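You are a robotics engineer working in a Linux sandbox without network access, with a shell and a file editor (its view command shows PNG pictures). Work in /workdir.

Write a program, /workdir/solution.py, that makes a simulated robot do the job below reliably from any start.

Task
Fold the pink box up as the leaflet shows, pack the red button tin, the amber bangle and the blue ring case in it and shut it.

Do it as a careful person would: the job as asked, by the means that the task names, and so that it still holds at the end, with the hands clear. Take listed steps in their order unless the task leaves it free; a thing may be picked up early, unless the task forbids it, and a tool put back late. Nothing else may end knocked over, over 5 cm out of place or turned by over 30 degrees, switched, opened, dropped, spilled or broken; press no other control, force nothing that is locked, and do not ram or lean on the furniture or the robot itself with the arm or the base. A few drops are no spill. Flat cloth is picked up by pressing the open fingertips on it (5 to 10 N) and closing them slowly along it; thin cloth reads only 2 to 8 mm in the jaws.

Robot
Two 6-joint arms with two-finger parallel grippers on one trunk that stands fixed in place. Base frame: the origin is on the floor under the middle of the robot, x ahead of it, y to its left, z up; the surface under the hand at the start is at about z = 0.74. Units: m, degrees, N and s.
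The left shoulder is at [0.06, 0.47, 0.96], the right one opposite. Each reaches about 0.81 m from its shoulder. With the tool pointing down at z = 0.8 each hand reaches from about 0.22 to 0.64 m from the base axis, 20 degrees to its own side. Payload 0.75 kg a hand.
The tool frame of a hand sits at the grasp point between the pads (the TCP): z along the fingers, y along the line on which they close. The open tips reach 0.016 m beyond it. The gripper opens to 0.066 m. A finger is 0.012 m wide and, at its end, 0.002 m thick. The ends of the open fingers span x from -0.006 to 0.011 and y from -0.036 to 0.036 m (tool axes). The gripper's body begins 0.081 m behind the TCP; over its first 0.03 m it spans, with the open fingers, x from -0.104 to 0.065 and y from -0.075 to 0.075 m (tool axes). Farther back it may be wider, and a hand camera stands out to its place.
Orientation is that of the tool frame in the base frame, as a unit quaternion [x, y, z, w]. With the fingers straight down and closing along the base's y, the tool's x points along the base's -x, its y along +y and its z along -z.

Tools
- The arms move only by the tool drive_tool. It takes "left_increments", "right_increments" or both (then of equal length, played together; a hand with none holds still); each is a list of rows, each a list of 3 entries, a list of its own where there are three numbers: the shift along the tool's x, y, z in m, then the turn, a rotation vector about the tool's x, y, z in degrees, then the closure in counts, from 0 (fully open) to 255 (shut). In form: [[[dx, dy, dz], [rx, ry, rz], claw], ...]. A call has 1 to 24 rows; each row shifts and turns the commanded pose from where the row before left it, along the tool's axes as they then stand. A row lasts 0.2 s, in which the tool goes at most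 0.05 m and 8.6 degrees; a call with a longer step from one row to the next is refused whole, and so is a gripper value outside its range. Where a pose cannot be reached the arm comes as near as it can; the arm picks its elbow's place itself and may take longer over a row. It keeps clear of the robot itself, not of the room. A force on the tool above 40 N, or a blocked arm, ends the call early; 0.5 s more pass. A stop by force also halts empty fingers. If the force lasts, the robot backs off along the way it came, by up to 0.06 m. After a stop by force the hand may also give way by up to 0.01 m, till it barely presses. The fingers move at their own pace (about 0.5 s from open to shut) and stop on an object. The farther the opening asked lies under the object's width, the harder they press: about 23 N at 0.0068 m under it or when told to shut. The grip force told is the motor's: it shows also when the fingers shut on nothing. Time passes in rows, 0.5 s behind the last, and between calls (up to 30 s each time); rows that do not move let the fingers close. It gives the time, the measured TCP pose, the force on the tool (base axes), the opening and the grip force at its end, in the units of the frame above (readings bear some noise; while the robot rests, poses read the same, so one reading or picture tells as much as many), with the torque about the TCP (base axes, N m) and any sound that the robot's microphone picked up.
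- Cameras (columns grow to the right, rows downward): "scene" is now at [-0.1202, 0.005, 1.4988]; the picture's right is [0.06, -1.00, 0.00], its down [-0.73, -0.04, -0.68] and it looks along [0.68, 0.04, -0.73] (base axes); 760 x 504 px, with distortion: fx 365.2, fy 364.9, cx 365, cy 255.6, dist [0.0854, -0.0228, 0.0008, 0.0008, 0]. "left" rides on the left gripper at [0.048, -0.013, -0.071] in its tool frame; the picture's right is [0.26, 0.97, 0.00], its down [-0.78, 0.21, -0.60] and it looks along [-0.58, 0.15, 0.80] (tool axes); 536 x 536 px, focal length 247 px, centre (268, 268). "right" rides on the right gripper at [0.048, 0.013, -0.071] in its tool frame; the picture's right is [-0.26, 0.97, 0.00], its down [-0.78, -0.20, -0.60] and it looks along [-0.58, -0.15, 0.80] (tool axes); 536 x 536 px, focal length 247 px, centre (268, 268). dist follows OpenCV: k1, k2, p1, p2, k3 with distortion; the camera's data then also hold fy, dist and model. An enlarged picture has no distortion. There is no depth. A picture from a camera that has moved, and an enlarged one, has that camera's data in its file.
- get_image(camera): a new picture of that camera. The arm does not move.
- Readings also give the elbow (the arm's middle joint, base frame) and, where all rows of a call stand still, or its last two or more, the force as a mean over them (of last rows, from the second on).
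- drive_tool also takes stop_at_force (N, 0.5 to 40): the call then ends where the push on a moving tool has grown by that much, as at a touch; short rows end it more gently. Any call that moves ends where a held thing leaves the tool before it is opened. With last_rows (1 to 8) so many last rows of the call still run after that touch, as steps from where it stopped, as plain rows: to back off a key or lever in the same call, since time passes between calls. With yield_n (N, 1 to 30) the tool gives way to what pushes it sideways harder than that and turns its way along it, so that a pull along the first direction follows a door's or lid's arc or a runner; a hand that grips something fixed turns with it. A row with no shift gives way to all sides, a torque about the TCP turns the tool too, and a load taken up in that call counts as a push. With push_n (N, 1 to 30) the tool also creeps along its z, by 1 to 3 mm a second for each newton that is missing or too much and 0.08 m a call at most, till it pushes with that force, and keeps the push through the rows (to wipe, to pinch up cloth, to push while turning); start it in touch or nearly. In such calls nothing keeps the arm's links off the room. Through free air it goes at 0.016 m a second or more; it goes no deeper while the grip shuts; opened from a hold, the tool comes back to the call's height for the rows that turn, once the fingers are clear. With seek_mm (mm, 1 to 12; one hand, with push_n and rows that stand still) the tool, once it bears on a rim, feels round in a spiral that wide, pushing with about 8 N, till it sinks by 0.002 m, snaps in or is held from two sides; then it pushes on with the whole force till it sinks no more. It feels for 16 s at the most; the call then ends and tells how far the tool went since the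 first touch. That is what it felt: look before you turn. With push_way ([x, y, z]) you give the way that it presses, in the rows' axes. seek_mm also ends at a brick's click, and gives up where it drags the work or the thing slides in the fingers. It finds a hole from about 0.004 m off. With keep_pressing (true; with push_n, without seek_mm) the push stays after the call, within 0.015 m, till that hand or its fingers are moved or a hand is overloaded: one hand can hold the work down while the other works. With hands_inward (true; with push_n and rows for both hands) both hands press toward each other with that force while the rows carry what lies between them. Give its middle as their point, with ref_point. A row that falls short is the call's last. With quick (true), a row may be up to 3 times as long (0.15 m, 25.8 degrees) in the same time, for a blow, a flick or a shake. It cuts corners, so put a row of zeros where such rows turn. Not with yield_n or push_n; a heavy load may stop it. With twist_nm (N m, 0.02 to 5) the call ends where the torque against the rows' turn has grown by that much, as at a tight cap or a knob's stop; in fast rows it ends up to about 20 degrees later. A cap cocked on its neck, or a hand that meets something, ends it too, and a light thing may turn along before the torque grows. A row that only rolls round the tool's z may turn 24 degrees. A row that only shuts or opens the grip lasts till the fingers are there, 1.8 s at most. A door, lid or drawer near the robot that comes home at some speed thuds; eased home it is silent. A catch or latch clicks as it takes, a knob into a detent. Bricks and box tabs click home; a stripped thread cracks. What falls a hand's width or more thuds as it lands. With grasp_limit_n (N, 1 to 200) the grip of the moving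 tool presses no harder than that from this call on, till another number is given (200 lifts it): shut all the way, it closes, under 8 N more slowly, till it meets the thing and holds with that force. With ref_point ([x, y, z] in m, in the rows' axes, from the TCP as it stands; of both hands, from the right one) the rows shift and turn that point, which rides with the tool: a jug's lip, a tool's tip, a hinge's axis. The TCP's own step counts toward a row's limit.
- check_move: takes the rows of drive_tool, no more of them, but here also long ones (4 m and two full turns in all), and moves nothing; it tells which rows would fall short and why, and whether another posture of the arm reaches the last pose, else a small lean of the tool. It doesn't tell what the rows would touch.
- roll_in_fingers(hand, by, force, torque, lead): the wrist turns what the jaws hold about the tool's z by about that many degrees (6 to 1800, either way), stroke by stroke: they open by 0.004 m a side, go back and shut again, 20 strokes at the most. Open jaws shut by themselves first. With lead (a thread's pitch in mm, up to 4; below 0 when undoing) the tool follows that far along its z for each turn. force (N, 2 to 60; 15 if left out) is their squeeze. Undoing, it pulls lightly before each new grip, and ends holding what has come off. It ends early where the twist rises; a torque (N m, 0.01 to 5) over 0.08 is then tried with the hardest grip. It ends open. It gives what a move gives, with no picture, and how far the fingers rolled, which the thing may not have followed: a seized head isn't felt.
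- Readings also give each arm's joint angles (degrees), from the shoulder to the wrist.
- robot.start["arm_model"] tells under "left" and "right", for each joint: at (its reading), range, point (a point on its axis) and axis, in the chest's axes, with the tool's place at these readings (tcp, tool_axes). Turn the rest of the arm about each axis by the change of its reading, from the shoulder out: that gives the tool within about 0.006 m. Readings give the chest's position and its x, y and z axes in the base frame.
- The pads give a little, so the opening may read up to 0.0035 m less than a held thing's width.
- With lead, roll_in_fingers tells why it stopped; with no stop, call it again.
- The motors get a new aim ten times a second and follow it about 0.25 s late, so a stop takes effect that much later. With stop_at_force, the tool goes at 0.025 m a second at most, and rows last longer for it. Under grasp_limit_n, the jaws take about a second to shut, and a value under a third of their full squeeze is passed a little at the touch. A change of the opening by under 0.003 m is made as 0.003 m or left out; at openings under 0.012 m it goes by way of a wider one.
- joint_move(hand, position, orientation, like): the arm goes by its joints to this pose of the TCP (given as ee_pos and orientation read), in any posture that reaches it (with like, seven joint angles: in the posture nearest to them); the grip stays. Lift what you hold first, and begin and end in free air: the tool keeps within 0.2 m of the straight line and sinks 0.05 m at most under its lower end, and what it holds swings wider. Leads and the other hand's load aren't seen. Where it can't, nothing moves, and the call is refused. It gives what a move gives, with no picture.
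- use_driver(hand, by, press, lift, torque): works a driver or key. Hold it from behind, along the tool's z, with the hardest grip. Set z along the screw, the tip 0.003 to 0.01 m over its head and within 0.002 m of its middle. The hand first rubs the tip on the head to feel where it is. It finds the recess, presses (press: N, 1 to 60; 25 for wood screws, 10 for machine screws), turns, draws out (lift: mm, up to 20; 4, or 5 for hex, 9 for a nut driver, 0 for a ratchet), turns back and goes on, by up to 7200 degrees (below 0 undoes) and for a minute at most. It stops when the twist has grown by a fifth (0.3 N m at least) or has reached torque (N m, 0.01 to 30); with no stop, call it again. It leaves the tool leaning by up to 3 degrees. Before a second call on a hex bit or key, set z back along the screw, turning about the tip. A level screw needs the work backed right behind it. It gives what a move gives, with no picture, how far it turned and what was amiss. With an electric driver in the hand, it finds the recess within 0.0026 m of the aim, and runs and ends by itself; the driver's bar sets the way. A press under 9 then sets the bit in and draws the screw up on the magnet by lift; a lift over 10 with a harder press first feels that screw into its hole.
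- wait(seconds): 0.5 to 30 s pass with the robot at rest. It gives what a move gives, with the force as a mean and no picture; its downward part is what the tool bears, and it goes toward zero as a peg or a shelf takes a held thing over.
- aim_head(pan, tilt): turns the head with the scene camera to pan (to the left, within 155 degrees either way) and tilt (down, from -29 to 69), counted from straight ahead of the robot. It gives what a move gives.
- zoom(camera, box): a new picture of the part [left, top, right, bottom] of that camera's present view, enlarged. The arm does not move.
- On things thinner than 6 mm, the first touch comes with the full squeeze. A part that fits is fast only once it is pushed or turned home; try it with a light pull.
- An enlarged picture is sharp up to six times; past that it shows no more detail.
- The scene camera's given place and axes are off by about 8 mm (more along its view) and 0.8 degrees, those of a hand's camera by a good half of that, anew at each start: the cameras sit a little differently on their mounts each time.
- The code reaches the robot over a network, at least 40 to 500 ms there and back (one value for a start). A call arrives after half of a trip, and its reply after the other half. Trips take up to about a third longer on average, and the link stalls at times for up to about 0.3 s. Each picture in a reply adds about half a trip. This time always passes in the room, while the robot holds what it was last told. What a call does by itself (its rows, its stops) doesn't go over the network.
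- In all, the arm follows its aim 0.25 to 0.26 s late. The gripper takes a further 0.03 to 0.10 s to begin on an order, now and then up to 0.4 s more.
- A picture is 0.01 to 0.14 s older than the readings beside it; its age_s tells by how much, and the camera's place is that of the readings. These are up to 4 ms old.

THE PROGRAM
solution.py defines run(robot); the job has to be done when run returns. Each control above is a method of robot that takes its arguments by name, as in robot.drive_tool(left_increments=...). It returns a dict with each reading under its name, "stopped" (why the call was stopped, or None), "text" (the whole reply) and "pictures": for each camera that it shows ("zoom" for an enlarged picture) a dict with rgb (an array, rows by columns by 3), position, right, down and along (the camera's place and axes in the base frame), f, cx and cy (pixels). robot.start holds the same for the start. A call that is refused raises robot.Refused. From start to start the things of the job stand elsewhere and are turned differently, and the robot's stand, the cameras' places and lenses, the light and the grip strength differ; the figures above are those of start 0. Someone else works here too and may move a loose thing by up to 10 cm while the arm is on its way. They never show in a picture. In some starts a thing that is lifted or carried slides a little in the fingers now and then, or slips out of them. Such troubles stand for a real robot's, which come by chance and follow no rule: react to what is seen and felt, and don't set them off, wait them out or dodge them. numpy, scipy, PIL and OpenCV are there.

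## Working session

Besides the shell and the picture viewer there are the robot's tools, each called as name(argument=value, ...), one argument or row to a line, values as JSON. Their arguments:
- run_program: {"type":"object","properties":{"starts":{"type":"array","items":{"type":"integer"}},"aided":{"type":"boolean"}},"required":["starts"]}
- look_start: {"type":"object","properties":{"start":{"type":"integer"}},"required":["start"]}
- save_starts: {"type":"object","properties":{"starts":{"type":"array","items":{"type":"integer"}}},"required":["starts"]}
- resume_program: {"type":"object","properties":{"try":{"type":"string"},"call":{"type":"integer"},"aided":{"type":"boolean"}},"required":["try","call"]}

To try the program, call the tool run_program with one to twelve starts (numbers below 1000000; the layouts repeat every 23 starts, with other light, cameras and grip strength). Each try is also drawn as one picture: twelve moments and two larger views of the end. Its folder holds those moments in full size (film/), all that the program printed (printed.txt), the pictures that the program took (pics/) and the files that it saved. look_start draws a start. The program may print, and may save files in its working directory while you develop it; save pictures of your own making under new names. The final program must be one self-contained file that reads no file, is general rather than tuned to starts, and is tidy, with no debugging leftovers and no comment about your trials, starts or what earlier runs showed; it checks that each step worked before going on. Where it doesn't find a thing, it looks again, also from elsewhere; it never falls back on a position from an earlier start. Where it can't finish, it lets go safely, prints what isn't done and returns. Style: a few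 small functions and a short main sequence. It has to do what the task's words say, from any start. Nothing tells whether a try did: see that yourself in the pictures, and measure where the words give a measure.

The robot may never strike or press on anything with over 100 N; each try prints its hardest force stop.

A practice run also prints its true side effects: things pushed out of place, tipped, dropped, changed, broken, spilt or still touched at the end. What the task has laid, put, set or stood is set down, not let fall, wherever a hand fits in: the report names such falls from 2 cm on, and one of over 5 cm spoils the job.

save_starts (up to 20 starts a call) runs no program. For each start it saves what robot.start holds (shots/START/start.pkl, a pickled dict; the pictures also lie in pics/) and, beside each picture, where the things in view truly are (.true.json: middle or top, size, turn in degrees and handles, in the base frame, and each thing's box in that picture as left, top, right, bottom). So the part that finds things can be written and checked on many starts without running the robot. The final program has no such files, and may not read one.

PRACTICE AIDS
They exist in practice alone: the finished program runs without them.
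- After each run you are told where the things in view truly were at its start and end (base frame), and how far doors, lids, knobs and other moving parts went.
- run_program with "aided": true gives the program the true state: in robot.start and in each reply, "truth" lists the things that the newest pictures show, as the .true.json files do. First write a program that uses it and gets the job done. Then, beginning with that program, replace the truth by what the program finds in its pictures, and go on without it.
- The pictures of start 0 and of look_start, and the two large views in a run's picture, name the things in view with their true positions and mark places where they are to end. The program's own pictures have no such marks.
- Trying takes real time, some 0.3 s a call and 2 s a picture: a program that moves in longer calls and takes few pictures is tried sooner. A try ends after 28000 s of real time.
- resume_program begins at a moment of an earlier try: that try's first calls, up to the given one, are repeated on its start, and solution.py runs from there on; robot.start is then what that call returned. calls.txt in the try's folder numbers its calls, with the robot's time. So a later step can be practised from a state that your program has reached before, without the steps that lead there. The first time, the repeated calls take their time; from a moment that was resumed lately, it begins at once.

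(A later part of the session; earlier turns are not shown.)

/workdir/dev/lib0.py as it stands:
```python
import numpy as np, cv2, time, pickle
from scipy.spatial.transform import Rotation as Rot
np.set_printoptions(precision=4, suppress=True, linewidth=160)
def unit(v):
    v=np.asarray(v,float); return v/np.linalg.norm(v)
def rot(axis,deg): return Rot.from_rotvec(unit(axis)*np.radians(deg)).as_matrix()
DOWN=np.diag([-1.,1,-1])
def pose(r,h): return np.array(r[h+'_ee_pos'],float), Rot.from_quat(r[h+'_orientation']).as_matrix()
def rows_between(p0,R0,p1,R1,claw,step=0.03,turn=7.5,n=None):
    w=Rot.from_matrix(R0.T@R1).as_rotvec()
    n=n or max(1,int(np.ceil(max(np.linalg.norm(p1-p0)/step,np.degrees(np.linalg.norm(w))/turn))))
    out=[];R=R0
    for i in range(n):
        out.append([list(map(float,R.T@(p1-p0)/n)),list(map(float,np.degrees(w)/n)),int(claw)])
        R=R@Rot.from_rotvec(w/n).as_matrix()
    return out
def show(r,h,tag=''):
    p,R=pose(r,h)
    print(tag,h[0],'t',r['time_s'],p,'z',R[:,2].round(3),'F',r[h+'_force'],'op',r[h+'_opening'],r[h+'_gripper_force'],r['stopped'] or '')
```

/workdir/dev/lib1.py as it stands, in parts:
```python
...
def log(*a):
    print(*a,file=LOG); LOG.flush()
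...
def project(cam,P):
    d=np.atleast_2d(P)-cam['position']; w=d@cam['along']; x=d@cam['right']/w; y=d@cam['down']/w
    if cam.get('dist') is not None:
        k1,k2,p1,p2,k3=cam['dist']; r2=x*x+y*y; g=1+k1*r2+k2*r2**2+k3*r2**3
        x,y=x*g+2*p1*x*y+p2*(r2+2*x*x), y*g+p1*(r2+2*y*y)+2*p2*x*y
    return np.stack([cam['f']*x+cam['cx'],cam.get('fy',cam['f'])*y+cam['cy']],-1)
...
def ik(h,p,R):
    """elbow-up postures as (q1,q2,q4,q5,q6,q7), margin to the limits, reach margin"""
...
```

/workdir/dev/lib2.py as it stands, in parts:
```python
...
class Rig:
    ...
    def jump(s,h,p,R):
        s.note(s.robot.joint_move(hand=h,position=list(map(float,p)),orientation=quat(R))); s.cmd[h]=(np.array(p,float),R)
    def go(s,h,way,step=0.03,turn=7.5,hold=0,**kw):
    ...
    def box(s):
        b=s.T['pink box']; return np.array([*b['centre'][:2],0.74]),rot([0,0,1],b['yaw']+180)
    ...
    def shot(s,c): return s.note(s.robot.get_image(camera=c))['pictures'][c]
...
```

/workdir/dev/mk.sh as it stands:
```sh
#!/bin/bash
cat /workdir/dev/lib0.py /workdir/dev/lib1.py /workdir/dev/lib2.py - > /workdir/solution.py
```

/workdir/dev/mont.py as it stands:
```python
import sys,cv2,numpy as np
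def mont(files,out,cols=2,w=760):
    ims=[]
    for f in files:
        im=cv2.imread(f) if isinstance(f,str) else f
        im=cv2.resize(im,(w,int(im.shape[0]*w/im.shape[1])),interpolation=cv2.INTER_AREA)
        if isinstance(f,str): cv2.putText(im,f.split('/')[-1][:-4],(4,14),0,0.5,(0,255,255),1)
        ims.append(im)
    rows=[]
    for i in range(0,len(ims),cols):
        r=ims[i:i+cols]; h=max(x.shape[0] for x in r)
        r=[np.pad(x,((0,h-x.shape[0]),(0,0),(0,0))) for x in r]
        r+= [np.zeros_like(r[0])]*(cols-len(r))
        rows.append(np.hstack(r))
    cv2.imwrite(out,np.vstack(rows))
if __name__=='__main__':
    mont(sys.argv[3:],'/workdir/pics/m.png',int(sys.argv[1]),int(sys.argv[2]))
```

View /workdir/pics/m.png

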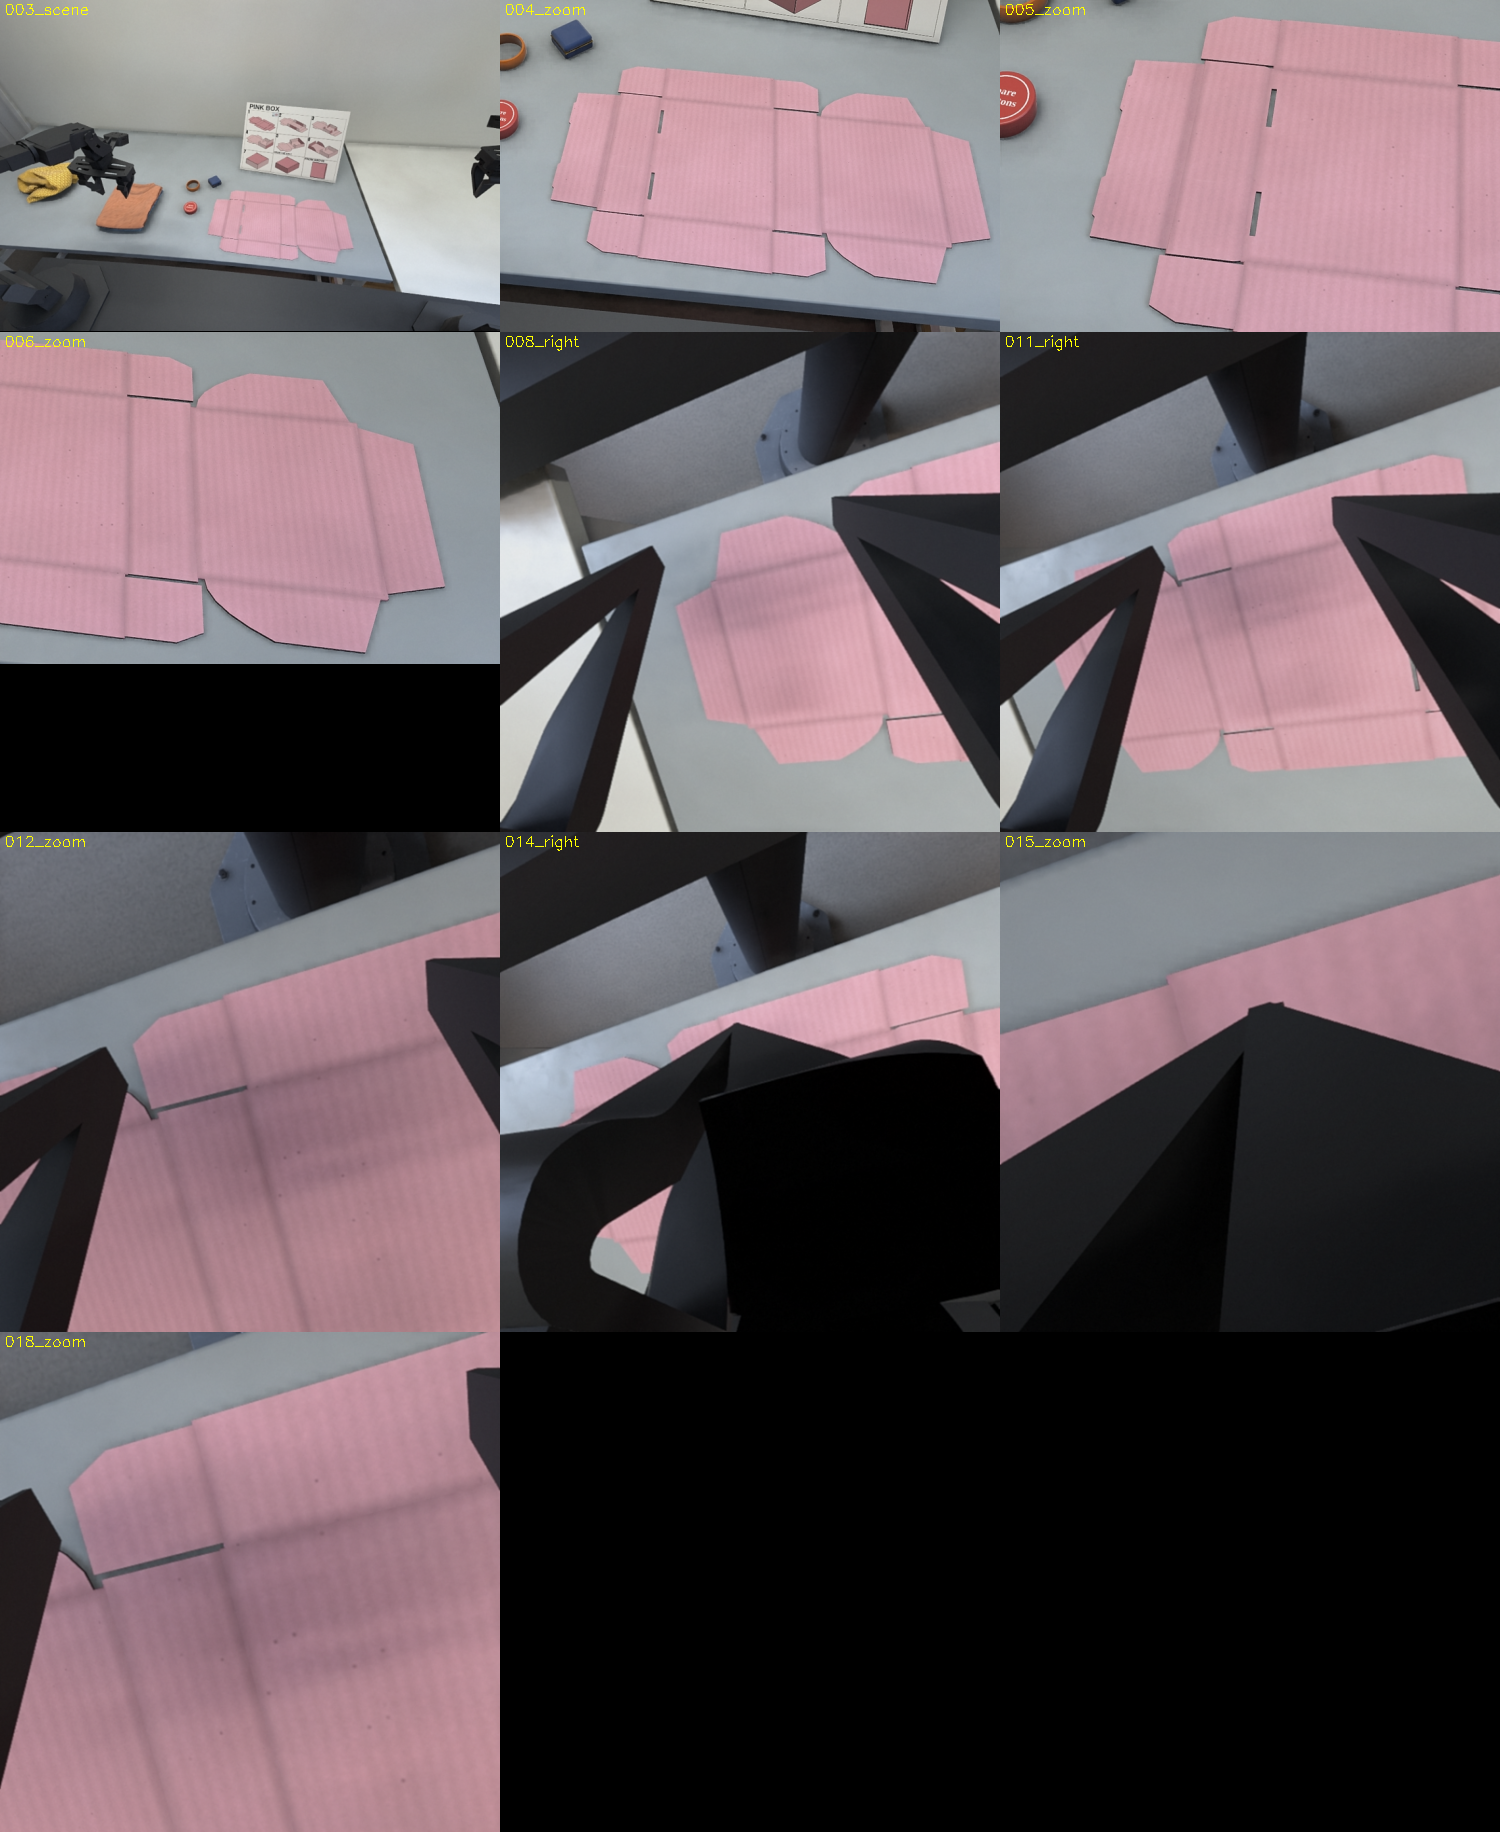

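```bash
cd /workdir; cat > dev/rect.py <<'E'
import os,json;os.chdir('/tmp')
for f in('lib0','lib1','lib2'): exec(open(f'/workdir/dev/{f}.py').read())
def load(f):
    c=json.load(open(f+'.json')); c={k:(np.array(v) if isinstance(v,list) else v) for k,v in c.items()}
    c['rgb']=cv2.imread(f+'.png')[...,::-1].copy(); return c
if __name__=='__main__':
    cam=load('/workdir/runs/007_start5/pics/004_zoom')
    c=np.array([0.4158,-0.0157,0.742]);B=rot([0,0,1],np.degrees(6.2514))
    s=2.5
    v,u=np.meshgrid(np.arange(210,-345,-1/s),np.arange(165,-165,-1/s))
    P=c+np.stack([u,v,0*u],-1).reshape(-1,3)@B.T/1000
    px=project(cam,P).reshape(*u.shape,2).astype(np.float32)
    im=cv2.remap(cam['rgb'][...,::-1],px[...,0],px[...,1],cv2.INTER_CUBIC)
    lab=cv2.cvtColor(im,cv2.COLOR_BGR2LAB); m=(lab[...,1]>138).astype(np.uint8)
    cs,_=cv2.findContours(m,cv2.RETR_LIST,cv2.CHAIN_APPROX_NONE)
    for k in sorted(cs,key=cv2.contourArea)[::-1][:4]:
        a=cv2.approxPolyDP(k,2.0,True)[:,0]
        print([(round(165-y/s,1),round(210-x/s,1)) for x,y in a.tolist()])
    cv2.imwrite('/workdir/pics/m.png',im)
E
python3 dev/rect.py
```

```text
[(91.8, 174.8), (79.4, 174.8), (74.6, 177.6), (43.8, 178.0), (39.0, 175.6), (-19.0, 176.4), (-23.8, 179.2), (-53.0, 179.6), (-57.0, 177.2), (-71.4, 177.2), (-72.6, 175.2), (-76.2, 122.4), (-80.6, 120.8), (-82.2, 124.8), (-119.0, 125.6), (-121.4, 124.0), (-130.6, 106.4), (-131.0, 70.4), (-133.4, 64.4), (-135.8, -81.6), (-134.2, -83.6), (-133.8, -90.4), (-134.2, -122.0), (-124.2, -141.2), (-86.6, -142.0), (-85.4, -125.6), (-85.4, -86.0), (-83.8, -84.4), (-82.2, -87.6), (-83.4, -138.4), (-80.2, -141.2), (-81.0, -145.2), (-89.0, -146.8), (-97.4, -152.0), (-107.4, -162.4), (-116.6, -176.0), (-125.4, -192.8), (-126.6, -258.4), (-85.0, -276.4), (-82.6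, -278.4), (-81.8, -283.6), (-76.6, -285.6), (-66.2, -327.2), (-64.2, -329.6), (68.6, -332.8), (70.6, -331.2), (81.4, -290.0), (83.0, -288.0), (87.0, -287.2), (87.8, -282.0), (132.2, -265.6), (133.8, -264.0), (134.6, -199.6), (126.2, -182.0), (116.2, -166.4), (108.2, -157.2), (99.0, -150.8), (90.2, -148.4), (89.4, -144.8), (93.8, -142.0), (95.0, -128.4), (96.2, -130.4), (95.8, -142.8), (97.8, -145.6), (135.0, -146.4), (146.2, -126.4), (146.2, -88.8), (148.2, -85.6), (150.2, 60.0), (148.6, 62.0), (149.4, 100.8), (140.6, 119.6), (138.6, 121.2), (103.0, 122.0), (101.0, 121.2), (99.4, 118.0), (97.0, 118.0), (95.0, 119.6), (93.0, 173.6)]
[(75.8, 58.8), (73.8, 56.8), (39.4, 57.6), (38.2, 60.0), (39.8, 62.0), (73.4, 61.6)]
[(-21.8, 61.6), (-23.4, 58.4), (-57.8, 59.2), (-59.0, 60.4), (-59.0, 62.4), (-57.4, 63.6), (-23.0, 63.2)]
[(95.4, -87.6), (97.0, -89.6), (97.0, -96.0), (95.8, -98.4), (97.0, -102.0), (95.8, -104.0), (97.0, -112.4), (95.8, -118.8), (96.6, -119.2), (95.0, -120.4), (94.2, -89.2)]
```

```bash
cd /workdir; cat > dev/fitgeo.py <<'E'
exec(open('/workdir/dev/rect.py').read().split("if __name__")[0])
from scipy.optimize import least_squares
H0=np.array([(0,183.3),(30,183.3),(33,185.8),(64,185.8),(67,183.3),(82.5,183.3),(84.5,131),(88.6,131),(126.5,131),(136.5,111),(136.5,72.7),(138.9,72.7),(138.9,-72.7),(136.5,-72.7),(136.5,-111),(126.5,-131),(88.6,-131),(82.1,-134),(92,-136),(102,-143),(112,-156),(120,-171),(126,-184),(126,-249),(82.1,-266),(82.1,-270.7),(77,-270.7),(65,-314.3),(0,-314.3)],float)
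pics=[('007_start5/pics/004_zoom',(0.4158,-0.0157,6.2514)),('007_start5/pics/005_zoom',(0.4158,-0.0157,6.2514)),('007_start5/pics/006_zoom',(0.4158,-0.0157,6.2514)),('002_start0/pics/009_zoom',(0.3633,-0.2005,0.0161))]
D=[]
for f,b in pics:
    cam=load('/workdir/runs/'+f); im=cv2.resize(cam['rgb'],None,fx=3,fy=3,interpolation=cv2.INTER_CUBIC).astype(np.float32)
    a=cv2.GaussianBlur(im[...,0]-im[...,1],(0,0),2); th=(np.percentile(a,90)+np.percentile(a,15))/2
    cs,_=cv2.findContours((a>th).astype(np.uint8),cv2.RETR_EXTERNAL,cv2.CHAIN_APPROX_NONE)
    k=max(cs,key=cv2.contourArea)[::5,0]; k=k[(k>5).all(1)&(k[:,0]<im.shape[1]-6)&(k[:,1]<im.shape[0]-6)]
    k=(k+0.5)/3
    d=cam['along']+np.outer((k[:,0]-cam['cx'])/cam['f'],cam['right'])+np.outer((k[:,1]-cam['cy'])/cam['f'],cam['down'])
    B=rot([0,0,1],np.degrees(b[2])); D.append((B.T@(cam['position']-[b[0],b[1],0.742]),d@B))
def flat(i,x):
    o,d=D[i]; o=o+x[:3]; d=d@Rot.from_rotvec(x[3:]).as_matrix().T
    return (o+d*(-o[2]/d[:,2:]))[:,:2]*1000
def dist(P,H):
    P=np.stack([abs(P[:,0]),P[:,1]],1); A=H[:-1];E=H[1:]-A
    t=np.clip(((P[:,None]-A)*E).sum(-1)/(E*E).sum(-1),0,1); r=P[:,None]-A-t[...,None]*E
    n=np.linalg.norm(r,axis=-1); j=n.argmin(1); i=np.arange(len(P))
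    return n[i,j]*np.sign(r[i,j,0]*E[j,1]-r[i,j,1]*E[j,0])
wt=np.full(H0.shape,0.3); wt[[11,12],0]=30; wt[[2,3],1]=10; wt[[27,28],1]=10; wt[[0,28],0]=30
def res(x,free):
    H=H0+x[12:].reshape(-1,2)*free
    return np.concatenate([dist(flat(i,x[:6] if i<3 else x[6:12]),H) for i in range(4)]+[(x[12:]*wt.ravel()),x[:12]*100])
x=np.zeros(12+H0.size)
for fs,free in((5,0),(1,0),(0.5,1)):
    r=least_squares(res,x,args=(free,),loss='cauchy',f_scale=fs,x_scale=np.r_[[.001]*12,[1]*H0.size],max_nfev=40);x=r.x
print(x[:12],np.median(abs(r.fun))); print((H0+x[12:].reshape(-1,2)).round(1).tolist())
cam=load('/workdir/runs/007_start5/pics/004_zoom');B=rot([0,0,1],np.degrees(6.2514));Q=Rot.from_rotvec(x[3:6]).as_matrix()
cam['position']=cam['position']+B@x[:3]
for k in('right','down','along'): cam[k]=B@Q@B.T@cam[k]
s=2.5; v,u=np.meshgrid(np.arange(200,-330,-1/s),np.arange(150,-150,-1/s))
px=project(cam,np.array([0.4158,-0.0157,0.742])+np.stack([u,v,0*u],-1).reshape(-1,3)@B.T/1000).reshape(*u.shape,2).astype(np.float32)-0.5
im=cv2.remap(cam['rgb'][...,::-1],px[...,0],px[...,1],cv2.INTER_CUBIC)
for uu,vv in H0+x[12:].reshape(-1,2): cv2.circle(im,(int((200-vv)*s),int((150-uu)*s)),2,(0,255,0),-1)
cv2.imwrite('/workdir/pics/m.png',im)
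E
python3 dev/fitgeo.py
```

```text
[ 0.0132 -0.0021 -0.0073  0.0036  0.0135  0.0187  0.0085 -0.0003 -0.0037  0.0059  0.0107  0.0036] 0.10312389323812579
[[0.0, 183.4], [29.1, 183.3], [32.4, 185.8], [62.2, 185.8], [65.6, 183.4], [80.4, 183.3], [84.0, 120.9], [89.5, 131.6], [126.4, 131.5], [136.3, 111.7], [136.3, 73.4], [138.0, 71.6], [138.0, -74.0], [136.3, -71.4], [136.4, -111.1], [126.2, -131.4], [81.7, -130.6], [83.3, -133.7], [91.1, -135.5], [100.2, -141.7], [109.2, -151.7], [118.3, -166.0], [126.6, -182.7], [126.6, -246.7], [82.5, -264.2], [82.7, -269.5], [77.3, -270.6], [65.7, -314.3], [0.0, -314.3]]
```

View /workdir/pics/m.png

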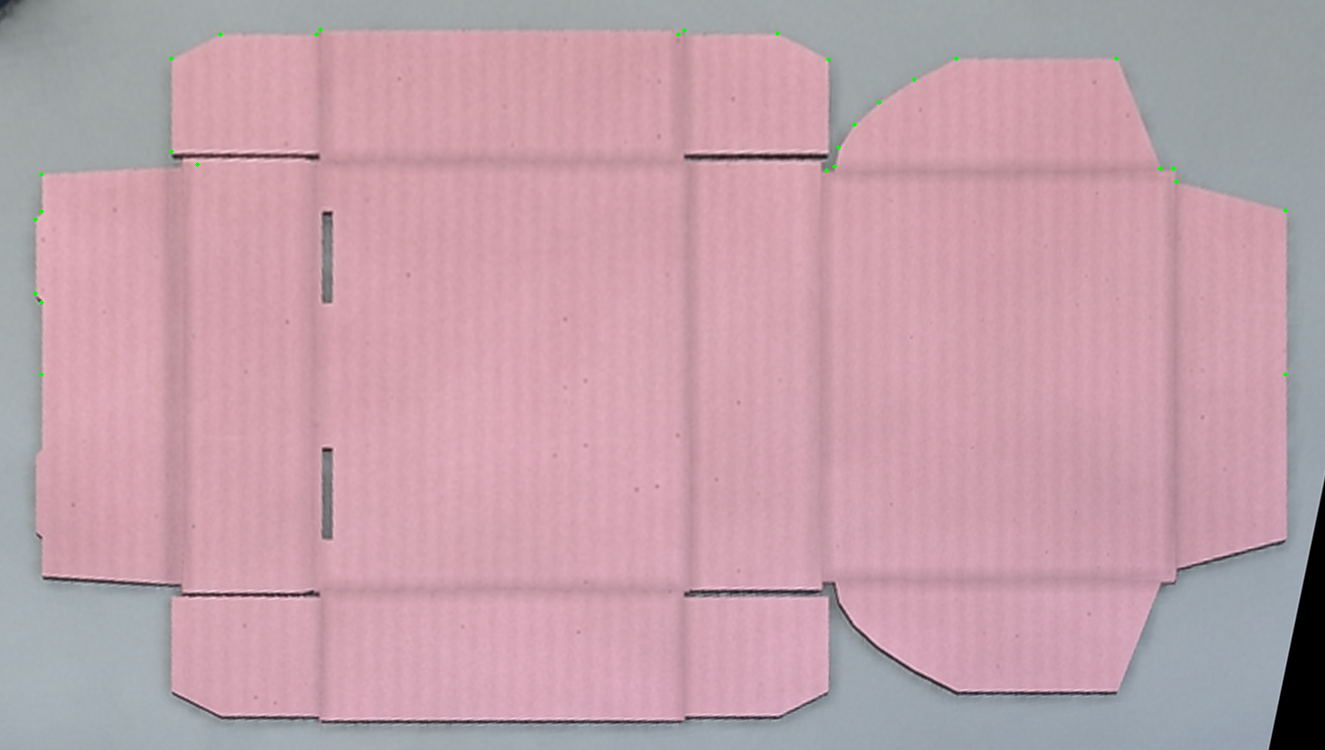

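```bash
cd /workdir; cat > dev/lib3.py <<'E'
def _mirror(P): return [(-u,v) for u,v in P[::-1]]
def _strip(P): return P+_mirror(P)
def _panels():
    out={'base':(None,0,0,_strip([(86.3,-75.7),(86.3,75.4)])),
     'front':('base',(0,75.4),(0,1),_strip([(86.3,75.4),(86.3,127.9)])),
     'top':('front',(0,127.9),(0,1),_strip([(83.5,127.9),(83.5,133.8)])),
     'inner':('top',(0,133.8),(0,1),_strip([(83.3,133.8),(80.4,183.3),(65.6,183.3),(62.2,185.8),(32.4,185.8),(29.1,183.3)])),
     'back':('base',(0,-75.7),(0,-1),_strip([(86.3,-128.3),(86.3,-75.7)])),
     'lid':('back',(0,-128.3),(0,-1),_strip([(82.3,-270.5),(82.3,-128.3)])),
     'flap':('lid',(0,-270.5),(0,-1),_strip([(65.7,-314.3),(77.3,-270.5)]))}
    for s,n in((1,'far'),(-1,'near')):
        side=lambda P:[(s*u,v) for u,v in P][::s]
        out[n]=('base',(s*86.3,0),(s,0),side([(86.3,-72.7),(138.2,-72.7),(138.2,72.7),(86.3,72.7)]))
        ear=[(88.8,72.7),(136.3,72.7),(136.3,111.4),(126.3,131.3),(88.8,131.3)]
        out[n+'F']=(n,(0,72.7),(0,1),side(ear))
        out[n+'B']=(n,(0,-72.7),(0,-1),side([(u,-v) for u,v in ear[::-1]]))
        out[n+'W']=('lid',(s*82.3,0),(s,0),side([(82.3,-264.2),(126.6,-246.7),(126.6,-182.7),(118.3,-166),(109.2,-151.7),(100.2,-141.7),(91.1,-135.5),(82.3,-133.7)]))
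    pad=lambda a:np.pad(np.atleast_2d(a).astype(float),((0,0),(0,1)))
    return {k:(p,pad(o)[0]/1000,pad(d)[0],pad(P)/1000) for k,(p,o,d,P) in out.items()}
PANELS=_panels()
UP=np.array([0,0,1.])
def frames(ang):
    out={'base':(np.eye(3),np.array([0,0,0.001]))}
    for k,(par,o,d,_) in PANELS.items():
        if par:
            R,t=out[par]; Q=rot(np.cross(d,UP),ang.get(k,0.)); out[k]=(R@Q,t+R@(o-Q@o))
    return out
def _rim(P,gap=0.003):
    pts=[];tan=[]
    for a,b in zip(P,np.roll(P,-1,0)):
        L=np.linalg.norm(b-a); n=int(L/gap)
        for t in (np.arange(n)+0.5)/max(n,1): pts.append(a+t*(b-a)); tan.append((b-a)/L)
    return np.array(pts),np.array(tan)
RIMS={k:_rim(v[3]) for k,v in PANELS.items()}
def cam_pose(cam): return np.array(cam['position'],float),np.column_stack([cam['right'],cam['down'],cam['along']])
def pix(cam,C,P):
    d=(P-C[0])@C[1]; w=np.maximum(d[...,2],0.01); x=d[...,0]/w; y=d[...,1]/w
    if cam.get('dist') is not None:
        k1,k2,p1,p2,k3=cam['dist']; r2=np.minimum(x*x+y*y,2.5); g=1+k1*r2+k2*r2**2+k3*r2**3
        x,y=x*g+2*p1*x*y+p2*(r2+2*x*x), y*g+p1*(r2+2*y*y)+2*p2*x*y
    return np.stack([cam['f']*x+cam['cx']-0.5,cam.get('fy',cam['f'])*y+cam['cy']-0.5],-1)
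def maps(cam):
    if 'maps' not in cam:
        im=cv2.GaussianBlur(cam['rgb'].astype(np.float32),(0,0),0.9); r,g,b=im[...,0],im[...,1],im[...,2]
        lum=im.mean(-1); m=(r+b-2*g)/(lum+12)
        m=np.where(r>g,m,0)
        cam['maps']=(m.astype(np.float32),lum)
    return cam['maps']
def sample(img,p):
    p=p.astype(np.float32); q=p.reshape(len(p),-1,2)
    return cv2.remap(img,q[...,0],q[...,1],cv2.INTER_LINEAR,borderMode=cv2.BORDER_CONSTANT,borderValue=0).reshape(p.shape[:-1])
def silhouette(cam,C,ang):
    m=np.zeros(cam['rgb'].shape[:2],np.uint8)
    for k,(R,t) in frames(ang).items():
        P=PANELS[k][3]@R.T+t
        if ((P-C[0])@C[1][:,2]).max()>0.01: cv2.fillPoly(m,[np.round(np.clip(pix(cam,C,P),-8000,8000)*4).astype(np.int32)],1,shift=2)
    return m
def levels(cam,sil):
    m,lum=maps(cam); inside=(sil>0)&(m>0.2)
    if inside.sum()<200: return 0.35,0.,50.
    L=np.median(lum[inside]); out=(sil==0)&(lum>0.45*L)&(m<0.2)
    return np.median(m[inside]),(np.median(m[out]) if out.any() else 0.),0.36*L
def match(cam,C,ang,reach):
    """silhouette points of the model and where the picture has its pink edge next to them"""
    m,lum=maps(cam); sil=silhouette(cam,C,ang); hi,lo,dark=levels(cam,sil); H,W=sil.shape; out={}
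    s=np.arange(-reach-5,reach+6,dtype=float); th=(hi+lo)/2
    for k,(R,t) in frames(ang).items():
        P,T=RIMS[k]; side=np.sign((C[0]-t-R@P[0])@R[:,2]); P=P+UP*0.0009*side
        Q=P@R.T+t; p=pix(cam,C,Q); d=pix(cam,C,Q+T@R.T*1e-4)-p
        n=np.stack([d[:,1],-d[:,0]],1)*-side; n/=np.linalg.norm(n,axis=1,keepdims=True)+1e-12
        ok=(p>3).all(1)&(p[:,0]<W-4)&(p[:,1]<H-4)&((Q-C[0])@C[1][:,2]>0.02)
        for a in (3,6,10): ok&=sample(sil,(p+a*n)[:,None])[:,0]==0
        if not ok.any(): continue
        P,p,n=P[ok],p[ok],n[ok]; line=p[:,None]+s[None,:,None]*n[:,None]
        M,L=sample(m,line),sample(lum,line); i=np.arange(5,len(s)-6)
        cross=(M[:,i]>th)&(M[:,i+1]<=th)&(M[:,i-2]>th)&(M[:,i-4]>th)&(L[:,i-3]>dark)&(M[:,i+3]<th)&(M[:,i+5]<th)&(L[:,i+5]>dark)&(M[:,i-3]<hi+0.35)
        cost=np.where(cross,abs(s[i]+0.5),1e9); j=cost.argmin(1); r=np.arange(len(P)); ok=cost[r,j]<1e8; j=i[j]
        off=s[j]+(M[r,j]-th)/(M[r,j]-M[r,j+1]+1e-9)
        if ok.any(): out[k]=(P[ok],(p+off[:,None]*n)[ok],n[ok])
    return out
def fit(cams,state,sigma,reaches=(30,20,12,8,5,3,3)):
    """state(x) gives the cameras' poses in the box's frame and the fold angles; x has the prior 0 +- sigma"""
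    sigma=np.array(sigma,float); x=np.zeros(len(sigma))
    def misfit(x,found):
        Cs,ang=state(x*sigma); F=frames(ang)
        return np.concatenate([[]]+[((pix(c,C,P@F[k][0].T+F[k][1])-q)*n).sum(1) for c,C,f in zip(cams,Cs,found) for k,(P,q,n) in f.items()])
    for reach in reaches:
        Cs,ang=state(x*sigma); found=[match(c,C,ang,reach) for c,C in zip(cams,Cs)]
        for _ in range(3):
            e=misfit(x,found); J=np.stack([(misfit(x+1e-3*d,found)-e)/1e-3 for d in np.eye(len(x))],1)
            s=max(0.5,reach/4); w=1/(1+(e/s)**2)/(3*s)**2
            A=J.T@(J*w[:,None])+np.eye(len(x)); x=x-np.linalg.solve(A,J.T@(w*e)+x)
    e=misfit(x,found)
    return x*sigma,np.sqrt(np.diag(np.linalg.inv(A)))*sigma,int((abs(e)<1.5).sum()),found
def nudge(C,x,about):
    Q=Rot.from_rotvec(x[3:6]).as_matrix(); return about+Q@(C[0]-about)+x[:3],Q@C[1]
def in_box(C,box): return box[1].T@(C[0]-box[0]),box[1].T@C[1]
def overlay(cam,C,ang,found=None):
    im=cam['rgb'][...,::-1].copy()
    for k,(R,t) in frames(ang).items(): cv2.polylines(im,[np.round(np.clip(pix(cam,C,PANELS[k][3]@R.T+t),-4000,4000)*8).astype(np.int32)],True,(0,255,0),1,cv2.LINE_AA,3)
    for P,q,n in (found or {}).values():
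        for a in q: cv2.circle(im,(int(round(a[0])),int(round(a[1]))),1,(255,0,0),-1)
    return im
E
sed -i 's#lib2.py -#lib2.py /workdir/dev/lib3.py -#' dev/mk.sh
cat > dev/env.py <<'E'
import os,json,sys,glob;os.chdir('/tmp')
for f in sorted(glob.glob('/workdir/dev/lib?.py')): exec(open(f).read())
os.chdir('/workdir'); sys.path.insert(0,'/workdir/dev')
from mont import mont
def load(f):
    c=json.load(open(f+'.json')); c={k:(np.array(v) if isinstance(v,list) else v) for k,v in c.items()}
    c['rgb']=cv2.imread(f+'.png')[...,::-1].copy(); return c
E
dev/mk.sh <<'E'
def run(robot):
    g=Rig(robot); c,B=g.box(); out=[]
    W=lambda u,v,z: c+B@np.array([u,v,z])
    rng=np.random.default_rng(1)
    for h,o,sg in(('right','left',-1),('left','right',1)):
        g.jump(o,[0.3,-0.45*sg,1.05],DOWN)
        g.jump(h,W(0,0,0.13),DOWN)
        for yaw in (0,45,90,130,90,0,-45,-90,-130):
            for k in range(3):
                R=rot([*rng.normal(size=2),0],0 if k==0 else rng.uniform(15,45))@rot([0,0,1],yaw)@DOWN
                p=W(*rng.uniform(-0.06,0.06,2),rng.uniform(0.09,0.13))
                s=ik(h,p,R)
                if not s or s[0][1]<8 or s[0][2]<0.01 or p[0]-0.2*R[0,2]>0.52 or p[0]-0.2*R[0,2]<0.25: continue
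                try: g.go(h,[(p,R)])
                except robot.Refused as e: log(e); continue
                cam=g.shot(h); out.append((h,g.cmd[h],{k:v for k,v in g.r.items() if k not in('text',)}))
                if np.linalg.norm(pose(g.r,h)[0]-p)>0.02 or g.r['stopped']: g.jump(h,W(0,0,0.13),DOWN)
        g.go(h,[(W(0,0,0.2),DOWN)])
    pickle.dump(out,open('cal.pkl','wb'))
E
```

```text
(no output)
```

run_program(
  starts=[5],
  aided=true,
)

```text
start 5: the program crashed; ended at 5 s after 4 calls; force stops 0; side effects: none; picture: runs/008_start5/film.png
truly, at the start (base frame, m): pink box middle [0.416, -0.016, 0.741], turned 178.0 degrees; red button tin middle [0.443, 0.259, 0.749], turned -97.0 degrees; pink box inside top [0.416, -0.017, 0.742], turned 178.0 degrees; amber bangle middle [0.56, 0.279, 0.749], turned -93.0 degrees; blue ring case middle [0.59, 0.191, 0.752], turned 130.0 degrees; pink box right side middle [0.303, -0.012, 0.741], turned to -0.0 degrees (shut 90.0, open 0.0); pink box right back ear middle [0.3, -0.114, 0.741], turned to 0.0 degrees (shut 90.0, open 0.0); pink box inner wall middle [0.421, 0.144, 0.741], turned to -0.0 degrees (shut 90.0, open 0.0); small folded orange t-shirt middle [0.44, 0.485, 0.771], turned -89.0 degrees; pink box wall top middle [0.42, 0.115, 0.741], turned to -0.0 degrees (shut 90.0, open 0.0); pink box right front ear middle [0.307, 0.09, 0.741], turned to -0.0 degrees (shut 90.0, open 0.0); pink box back wall middle [0.412, -0.118, 0.741], turned to -0.0 degrees (shut 90.0, open 0.0); pink box right lid wing middle [0.307, -0.215, 0.741], turned to 0.0 degrees (shut 90.0, open 0.0); small folded blue t-shirt middle [0.443, 0.489, 0.75], turned -91.0 degrees; pink box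 front wall middle [0.419, 0.086, 0.741], turned to -0.0 degrees (shut 90.0, open 0.0); pink box lid middle [0.409, -0.215, 0.741], turned to 0.0 degrees (shut 90.0, open 0.0)
truly, at the end (base frame, m): pink box middle [0.416, -0.016, 0.741], turned 178.0 degrees; red button tin middle [0.443, 0.259, 0.749], turned -97.0 degrees; pink box inside top [0.416, -0.017, 0.742], turned 178.0 degrees; amber bangle middle [0.56, 0.279, 0.749], turned -93.0 degrees; blue ring case middle [0.59, 0.191, 0.752], turned 130.0 degrees; pink box back wall middle [0.412, -0.118, 0.741], turned to -0.0 degrees (shut 90.0, open 0.0); pink box left back ear middle [0.525, -0.121, 0.741], turned to 0.0 degrees (shut 90.0, open 0.0); pink box right back ear middle [0.3, -0.114, 0.741], turned to 0.0 degrees (shut 90.0, open 0.0); pink box left side middle [0.528, -0.019, 0.741], turned to -0.0 degrees (shut 90.0, open 0.0); pink box right side middle [0.303, -0.012, 0.741], turned to -0.0 degrees (shut 90.0, open 0.0); pink box lid middle [0.409, -0.215, 0.741], turned to 0.0 degrees (shut 90.0, open 0.0); pink box front wall middle [0.419, 0.086, 0.741], turned to -0.0 degrees (shut 90.0, open 0.0); pink box left lid wing middle [0.512, -0.222, 0.741], turned to 0.0 degrees (shut 90.0, open 0.0); pink box right lid wing middle [0.307, -0.215, 0.741], turned to 0.0 degrees (shut 90.0, open 0.0); pink box wall top middle [0.42, 0.115, 0.741], turned to -0.0 degrees (shut 90.0, open 0.0); pink box left front ear middle [0.531, 0.083, 0.741], turned to -0.0 degrees (shut 90.0, open 0.0)
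truly, parts that move: pink box right side turns from 90 (shut) to 0 (open) degrees: -0 at the start, -0 to -0 on the way, -0 at the end; pink box right back ear turns from 90 (shut) to 0 (open) degrees: 0 at the start, 0 to 0 on the way, 0 at the end; pink box inner wall turns from 90 (shut) to 0 (open) degrees: -0 at the start, -0 to -0 on the way, -0 at the end; pink box wall top turns from 90 (shut) to 0 (open) degrees: -0 at the start, -0 to -0 on the way, -0 at the end; pink box right front ear turns from 90 (shut) to 0 (open) degrees: -0 at the start, -0 to -0 on the way, -0 at the end; pink box back wall turns from 90 (shut) to 0 (open) degrees: -0 at the start, -0 to -0 on the way, -0 at the end; pink box right lid wing turns from 90 (shut) to 0 (open) degrees: 0 at the start, 0 to 0 on the way, 0 at the end; pink box front wall turns from 90 (shut) to 0 (open) degrees: -0 at the start, -0 to -0 on the way, -0 at the end
Traceback (most recent call last):
  File "solution.py", line 216, in run
    if np.linalg.norm(pose(g.r,h)[0]-p)>0.02 or g.r['stopped']: g.jump(h,W(0,0,0.13),DOWN)
                      ~~~~^^^^^^^
  File "solution.py", line 8, in pose
    def pose(r,h): return np.array(r[h+'_ee_pos'],float), Rot.from_quat(r[h+'_orientation']).as_matrix()
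                                   ~^^^^^^^^^^^^^
KeyError: 'right_ee_pos'
```

```bash
cd /workdir; sed -i 's/^        s.r=r$/        s.r={**s.r,**r}/' dev/lib2.py solution.py; grep -n "s.r={" solution.py
```

```text
65:        s.r={**s.r,**r}
```

run_program(
  starts=[5],
  aided=true,
)

```text
start 5: the program crashed; ended at 67 s after 45 calls; force stops 0; side effects: none; picture: runs/009_start5/film.png
truly, at the start (base frame, m): pink box middle [0.416, -0.016, 0.741], turned 178.0 degrees; red button tin middle [0.443, 0.259, 0.749], turned -97.0 degrees; pink box inside top [0.416, -0.017, 0.742], turned 178.0 degrees; amber bangle middle [0.56, 0.279, 0.749], turned -93.0 degrees; blue ring case middle [0.59, 0.191, 0.752], turned 130.0 degrees; pink box right side middle [0.303, -0.012, 0.741], turned to -0.0 degrees (shut 90.0, open 0.0); pink box right back ear middle [0.3, -0.114, 0.741], turned to 0.0 degrees (shut 90.0, open 0.0); pink box inner wall middle [0.421, 0.144, 0.741], turned to -0.0 degrees (shut 90.0, open 0.0); small folded orange t-shirt middle [0.44, 0.485, 0.771], turned -89.0 degrees; pink box wall top middle [0.42, 0.115, 0.741], turned to -0.0 degrees (shut 90.0, open 0.0); pink box right front ear middle [0.307, 0.09, 0.741], turned to -0.0 degrees (shut 90.0, open 0.0); pink box back wall middle [0.412, -0.118, 0.741], turned to -0.0 degrees (shut 90.0, open 0.0); pink box right lid wing middle [0.307, -0.215, 0.741], turned to 0.0 degrees (shut 90.0, open 0.0); small folded blue t-shirt middle [0.443, 0.489, 0.75], turned -91.0 degrees; pink box front wall middle [0.419, 0.086, 0.741], turned to -0.0 degrees (shut 90.0, open 0.0); pink box lid middle [0.409, -0.215, 0.741], turned to 0.0 degrees (shut 90.0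, open 0.0)
truly, at the end (base frame, m): pink box middle [0.416, -0.016, 0.741], turned 178.0 degrees; red button tin middle [0.443, 0.259, 0.749], turned -97.0 degrees; pink box inside top [0.416, -0.017, 0.742], turned 178.0 degrees; amber bangle middle [0.56, 0.279, 0.749], turned -93.0 degrees; blue ring case middle [0.59, 0.191, 0.752], turned 130.0 degrees; small folded orange t-shirt middle [0.44, 0.485, 0.771], turned -89.0 degrees; small folded blue t-shirt middle [0.443, 0.489, 0.75], turned -91.0 degrees; pink box lid flap middle [0.406, -0.308, 0.741], turned to 0.0 degrees (shut 90.0, open 0.0); pink box right lid wing middle [0.307, -0.215, 0.741], turned to 0.0 degrees (shut 90.0, open 0.0); pink box lid middle [0.409, -0.215, 0.741], turned to 0.0 degrees (shut 90.0, open 0.0); pink box left lid wing middle [0.512, -0.222, 0.741], turned to 0.0 degrees (shut 90.0, open 0.0)
truly, parts that move: pink box right side turns from 90 (shut) to 0 (open) degrees: -0 at the start, -0 to -0 on the way, -0 at the end; pink box right back ear turns from 90 (shut) to 0 (open) degrees: 0 at the start, 0 to 0 on the way, 0 at the end; pink box inner wall turns from 90 (shut) to 0 (open) degrees: -0 at the start, -0 to -0 on the way, -0 at the end; pink box wall top turns from 90 (shut) to 0 (open) degrees: -0 at the start, -0 to -0 on the way, -0 at the end; pink box right front ear turns from 90 (shut) to 0 (open) degrees: -0 at the start, -0 to -0 on the way, -0 at the end; pink box back wall turns from 90 (shut) to 0 (open) degrees: -0 at the start, -0 to -0 on the way, -0 at the end; pink box right lid wing turns from 90 (shut) to 0 (open) degrees: 0 at the start, 0 to 0 on the way, 0 at the end; pink box front wall turns from 90 (shut) to 0 (open) degrees: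 -0 at the start, -0 to -0 on the way, -0 at the end
Traceback (most recent call last):
  File "solution.py", line 206, in run
    g.jump(h,W(0,0,0.13),DOWN)
    ~~~~~~^^^^^^^^^^^^^^^^^^^^
  File "solution.py", line 69, in jump
    s.note(s.robot.joint_move(hand=h,position=list(map(float,p)),orientation=quat(R))); s.cmd[h]=(np.array(p,float),R)
           ~~~~~~~~~~~~~~~~~~^^^^^^^^^^^^^^^^^^^^^^^^^^^^^^^^^^^^^^^^^^^^^^^^^^^^^^^^
Refused: it found no way there; nothing moved
```

```bash
cd /workdir; cat > dev/t1.py <<'E'
exec(open('/workdir/dev/env.py').read())
d0=pickle.load(open('shots/5/start.pkl','rb'))
p,R=pose(d0,'right'); C=cam_pose(d0['pictures']['right']); mp,mR=R.T@(C[0]-p),R.T@C[1]; print(mp,mR)
box=(np.array([0.4158,-0.0157,0.74]),rot(UP,np.degrees(6.2514)))
ims=[];out=[]
for f in sorted(glob.glob('runs/009_start5/pics/*right.png')):
    cam=load(f[:-4]); C=cam_pose(cam); R=C[1]@mR.T; p=C[0]-R@mp
    t=time.time()
    x,sd,n,found=fit([cam],lambda x:([in_box(nudge(C,x,p),box)],{}),[0.01]*3+[0.07]*3,(40,30,20,12,8,5,3,3))
    q=ik('right',p,R)[0][0]
    print(f[-13:-10],q.round(0),'d',(x[:3]*1000).round(1),'w',np.degrees(x[3:]).round(1),'tool',(R.T@x[:3]*1000).round(1),np.degrees(R.T@x[3:]).round(1),n,(sd[:3]*1000).max().round(1),round(time.time()-t,1))
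    out.append((q,p,R,x,sd,n))
    ims.append(overlay(cam,in_box(nudge(C,x,p),box),{},found))
pickle.dump(out,open('dev/c5.pkl','wb'))
mont(ims[:12],'pics/m.png',4,330)
E
python3 dev/t1.py
```

```text
[ 0.0481  0.0128 -0.0716] [[-0.2566 -0.7757 -0.5765]
 [ 0.9665 -0.2078 -0.1507]
 [-0.0029 -0.5958  0.8031]]
000 [ 62.  26.  53.  -0. 102.  62.] d [ 11.1  -0.  -12.6] w [ 0.1 -1.  -1.4] tool [-11.2   0.1  12.5] [-0.1 -1.   1.5] 383 2.0 0.2Traceback (most recent call last):
  File "/workdir/dev/t1.py", line 13, in <module>
    ims.append(overlay(cam,in_box(nudge(C,x,p),box),{},found))
               ~~~~~~~^^^^^^^^^^^^^^^^^^^^^^^^^^^^^^^^^^^^^^^
  File "<string>", line 101, in overlay
AttributeError: 'list' object has no attribute 'values'
```

View /workdir/pics/m.png

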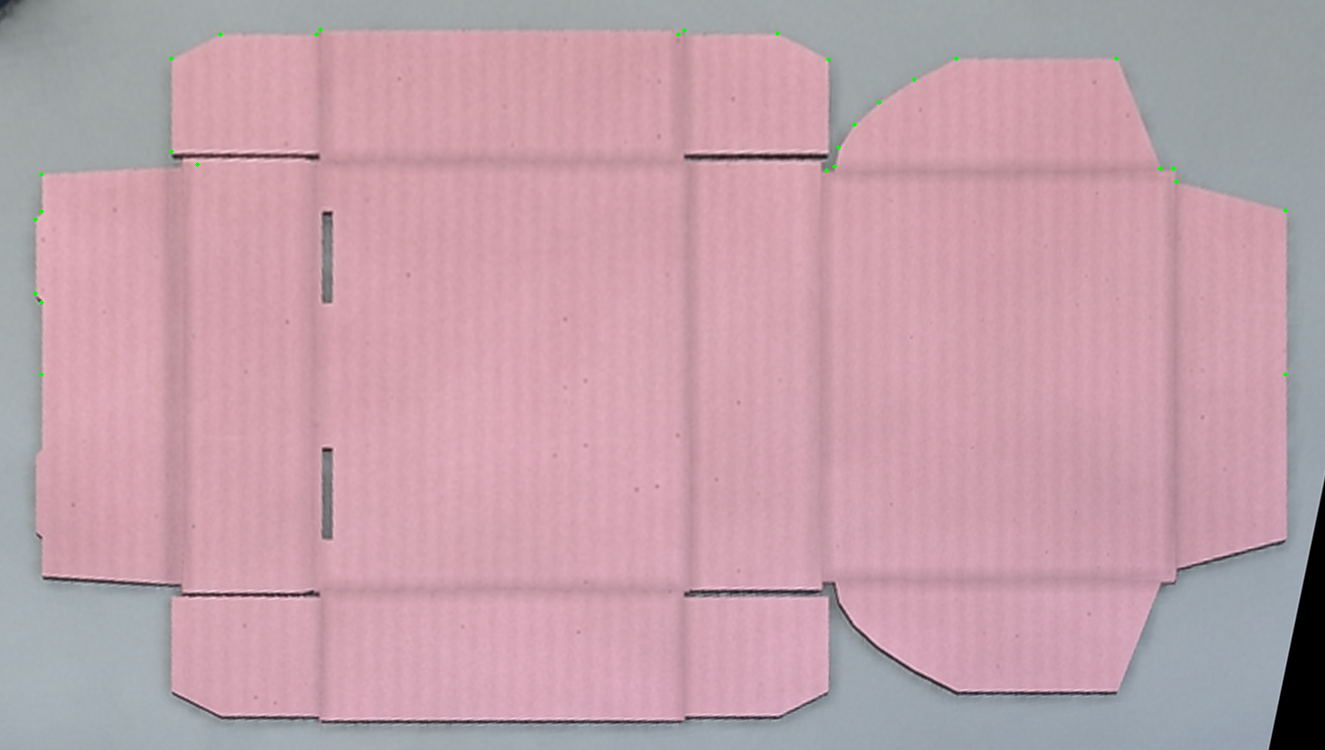

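```bash
cd /workdir; sed -i 's/{},found))/{},found[0]))/' dev/t1.py; python3 dev/t1.py
```

```text
[ 0.0481  0.0128 -0.0716] [[-0.2566 -0.7757 -0.5765]
 [ 0.9665 -0.2078 -0.1507]
 [-0.0029 -0.5958  0.8031]]
000 [ 62.  26.  53.  -0. 102.  62.] d [ 11.1  -0.  -12.6] w [ 0.1 -1.  -1.4] tool [-11.2   0.1  12.5] [-0.1 -1.   1.5] 383 2.0 0.2
004 [50. 30. 95. -9. 31. 56.] d [11.3  4.1 -6.1] w [ 0.3 -0.6 -1. ] tool [-8.5  1.8 10.4] [ 0.  -0.9  0.9] 110 4.4 0.2
007 [ 58.  33.  97. -44.  20.  96.] d [11.1  3.2 -3.3] w [ 0.9  0.1 -0.2] tool [-7.6  0.7  9.3] [-0.6 -0.1  0.7] 146 4.0 0.2
009 [56. 59. 37. -0. 85. 11.] d [  7.1   6.5 -10.4] w [ 0.1 -0.9 -1.2] tool [-9.8 -0.4 10.2] [ 0.5 -0.7  1.3] 118 3.0 0.2
012 [ 51.  57.  45.  -0.  80. -39.] d [  0.7  10.  -11.2] w [ 0.1 -0.8 -1.2] tool [-10.4  -1.   10.8] [ 0.8 -0.1  1.2] 127 2.6 0.2
016 [ 65.  47.  66. -34.  56.  -8.] d [ 5.4 10.5 -8.2] w [ 1.2 -0.3 -0.1] tool [-10.3  -0.4   9.9] [ 0.3 -1.   0.7] 151 3.6 0.2
020 [ 45.  59.  36.  18.  78. -47.] d [-1.  11.9 -8. ] w [-0.1 -0.5 -1.5] tool [-8.9 -0.2 11.2] [ 1.  -0.1  1.3] 141 2.2 0.2
022 [ 52.  40.  71.   0.  71. -78.] d [ -5.8   8.6 -11.6] w [ 0.  -0.7 -1.1] tool [-10.4  -1.5  11.5] [0.6 0.4 1.1] 160 1.3 0.2
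024 [  43.   30.   96.   33.   40. -110.] d [-6.1 10.6 -6.9] w [-0.2  0.  -1. ] tool [-8.6  0.6 11.1] [0.2 0.5 0.9] 168 2.2 0.2
027 [ 63.  59.  37. -22.  91. -66.] d [ -2.4   5.7 -14. ] w [ 0.7 -1.1 -0.9] tool [-10.9  -1.3  10.7] [0.8 0.2 1.3] 185 0.8 0.2
030 [ 41.  60.  38.  34.  72. -57.] d [-1.2 13.3 -5.5] w [-0.4  0.  -1.4] tool [-8.3 -0.6 11.8] [0.8 0.1 1.3] 157 2.5 0.2
032 [52. 46. 58.  0. 76. 52.] d [ 10.1   1.  -10.7] w [-0.1 -1.  -1.2] tool [-10.2   1.1  10.5] [ 0.1 -1.   1.2] 107 3.0 0.2
035 [49. 44. 71. 14. 60. 43.] d [ 6.1  1.5 -8.2] w [ 0.1 -0.3 -0.5] tool [-6.9 -0.2  7.7] [-0.2 -0.4  0.4] 99 5.4 0.2
038 [54. 55. 47.  0. 80. 98.] d [  7.3  -6.5 -10.9] w [-0.2 -0.9 -1.2] tool [-9.7  0.9 10.9] [-0.5 -0.8  1.3] 202 1.0 0.2
041 [48. 44. 71. 24. 50. 80.] d [  6.9  -3.9 -13.6] w [-0.4 -0.2 -1.1] tool [-11.7  -1.1  10.5] [-0.2 -0.7  1. ] 149 0.9 0.2
045 [ 49.  56.  40.   0.  84. 138.] d [  0.4  -9.7 -10.8] w [-0.2 -0.8 -1.3] tool [-9.6  0.5 10.9] [-0.8 -0.2  1.3] 241 0.8 0.2
047 [ 50.  35.  86.  10.  41. 133.] d [  1.4  -6.  -13.1] w [-0.  -0.2 -1.1] tool [-9.8  0.1 10.6] [-0.5 -0.1  1. ] 194 1.2 0.2
049 [ 40.  39.  77.  30.  48. 153.] d [ -6.8  -2.2 -14.2] w [-0.4 -0.  -1.1] tool [-11.2   0.4  11.3] [-0.7  0.   1. ] 224 1.2 0.2
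052 [ 37.  45.  71.  47.  70. 147.] d [-11.2  -1.8 -12.3] w [-1.2  0.2 -0.9] tool [-11.2   2.2  12.3] [-0.8 -0.2  1.3] 187 1.4 0.1
```

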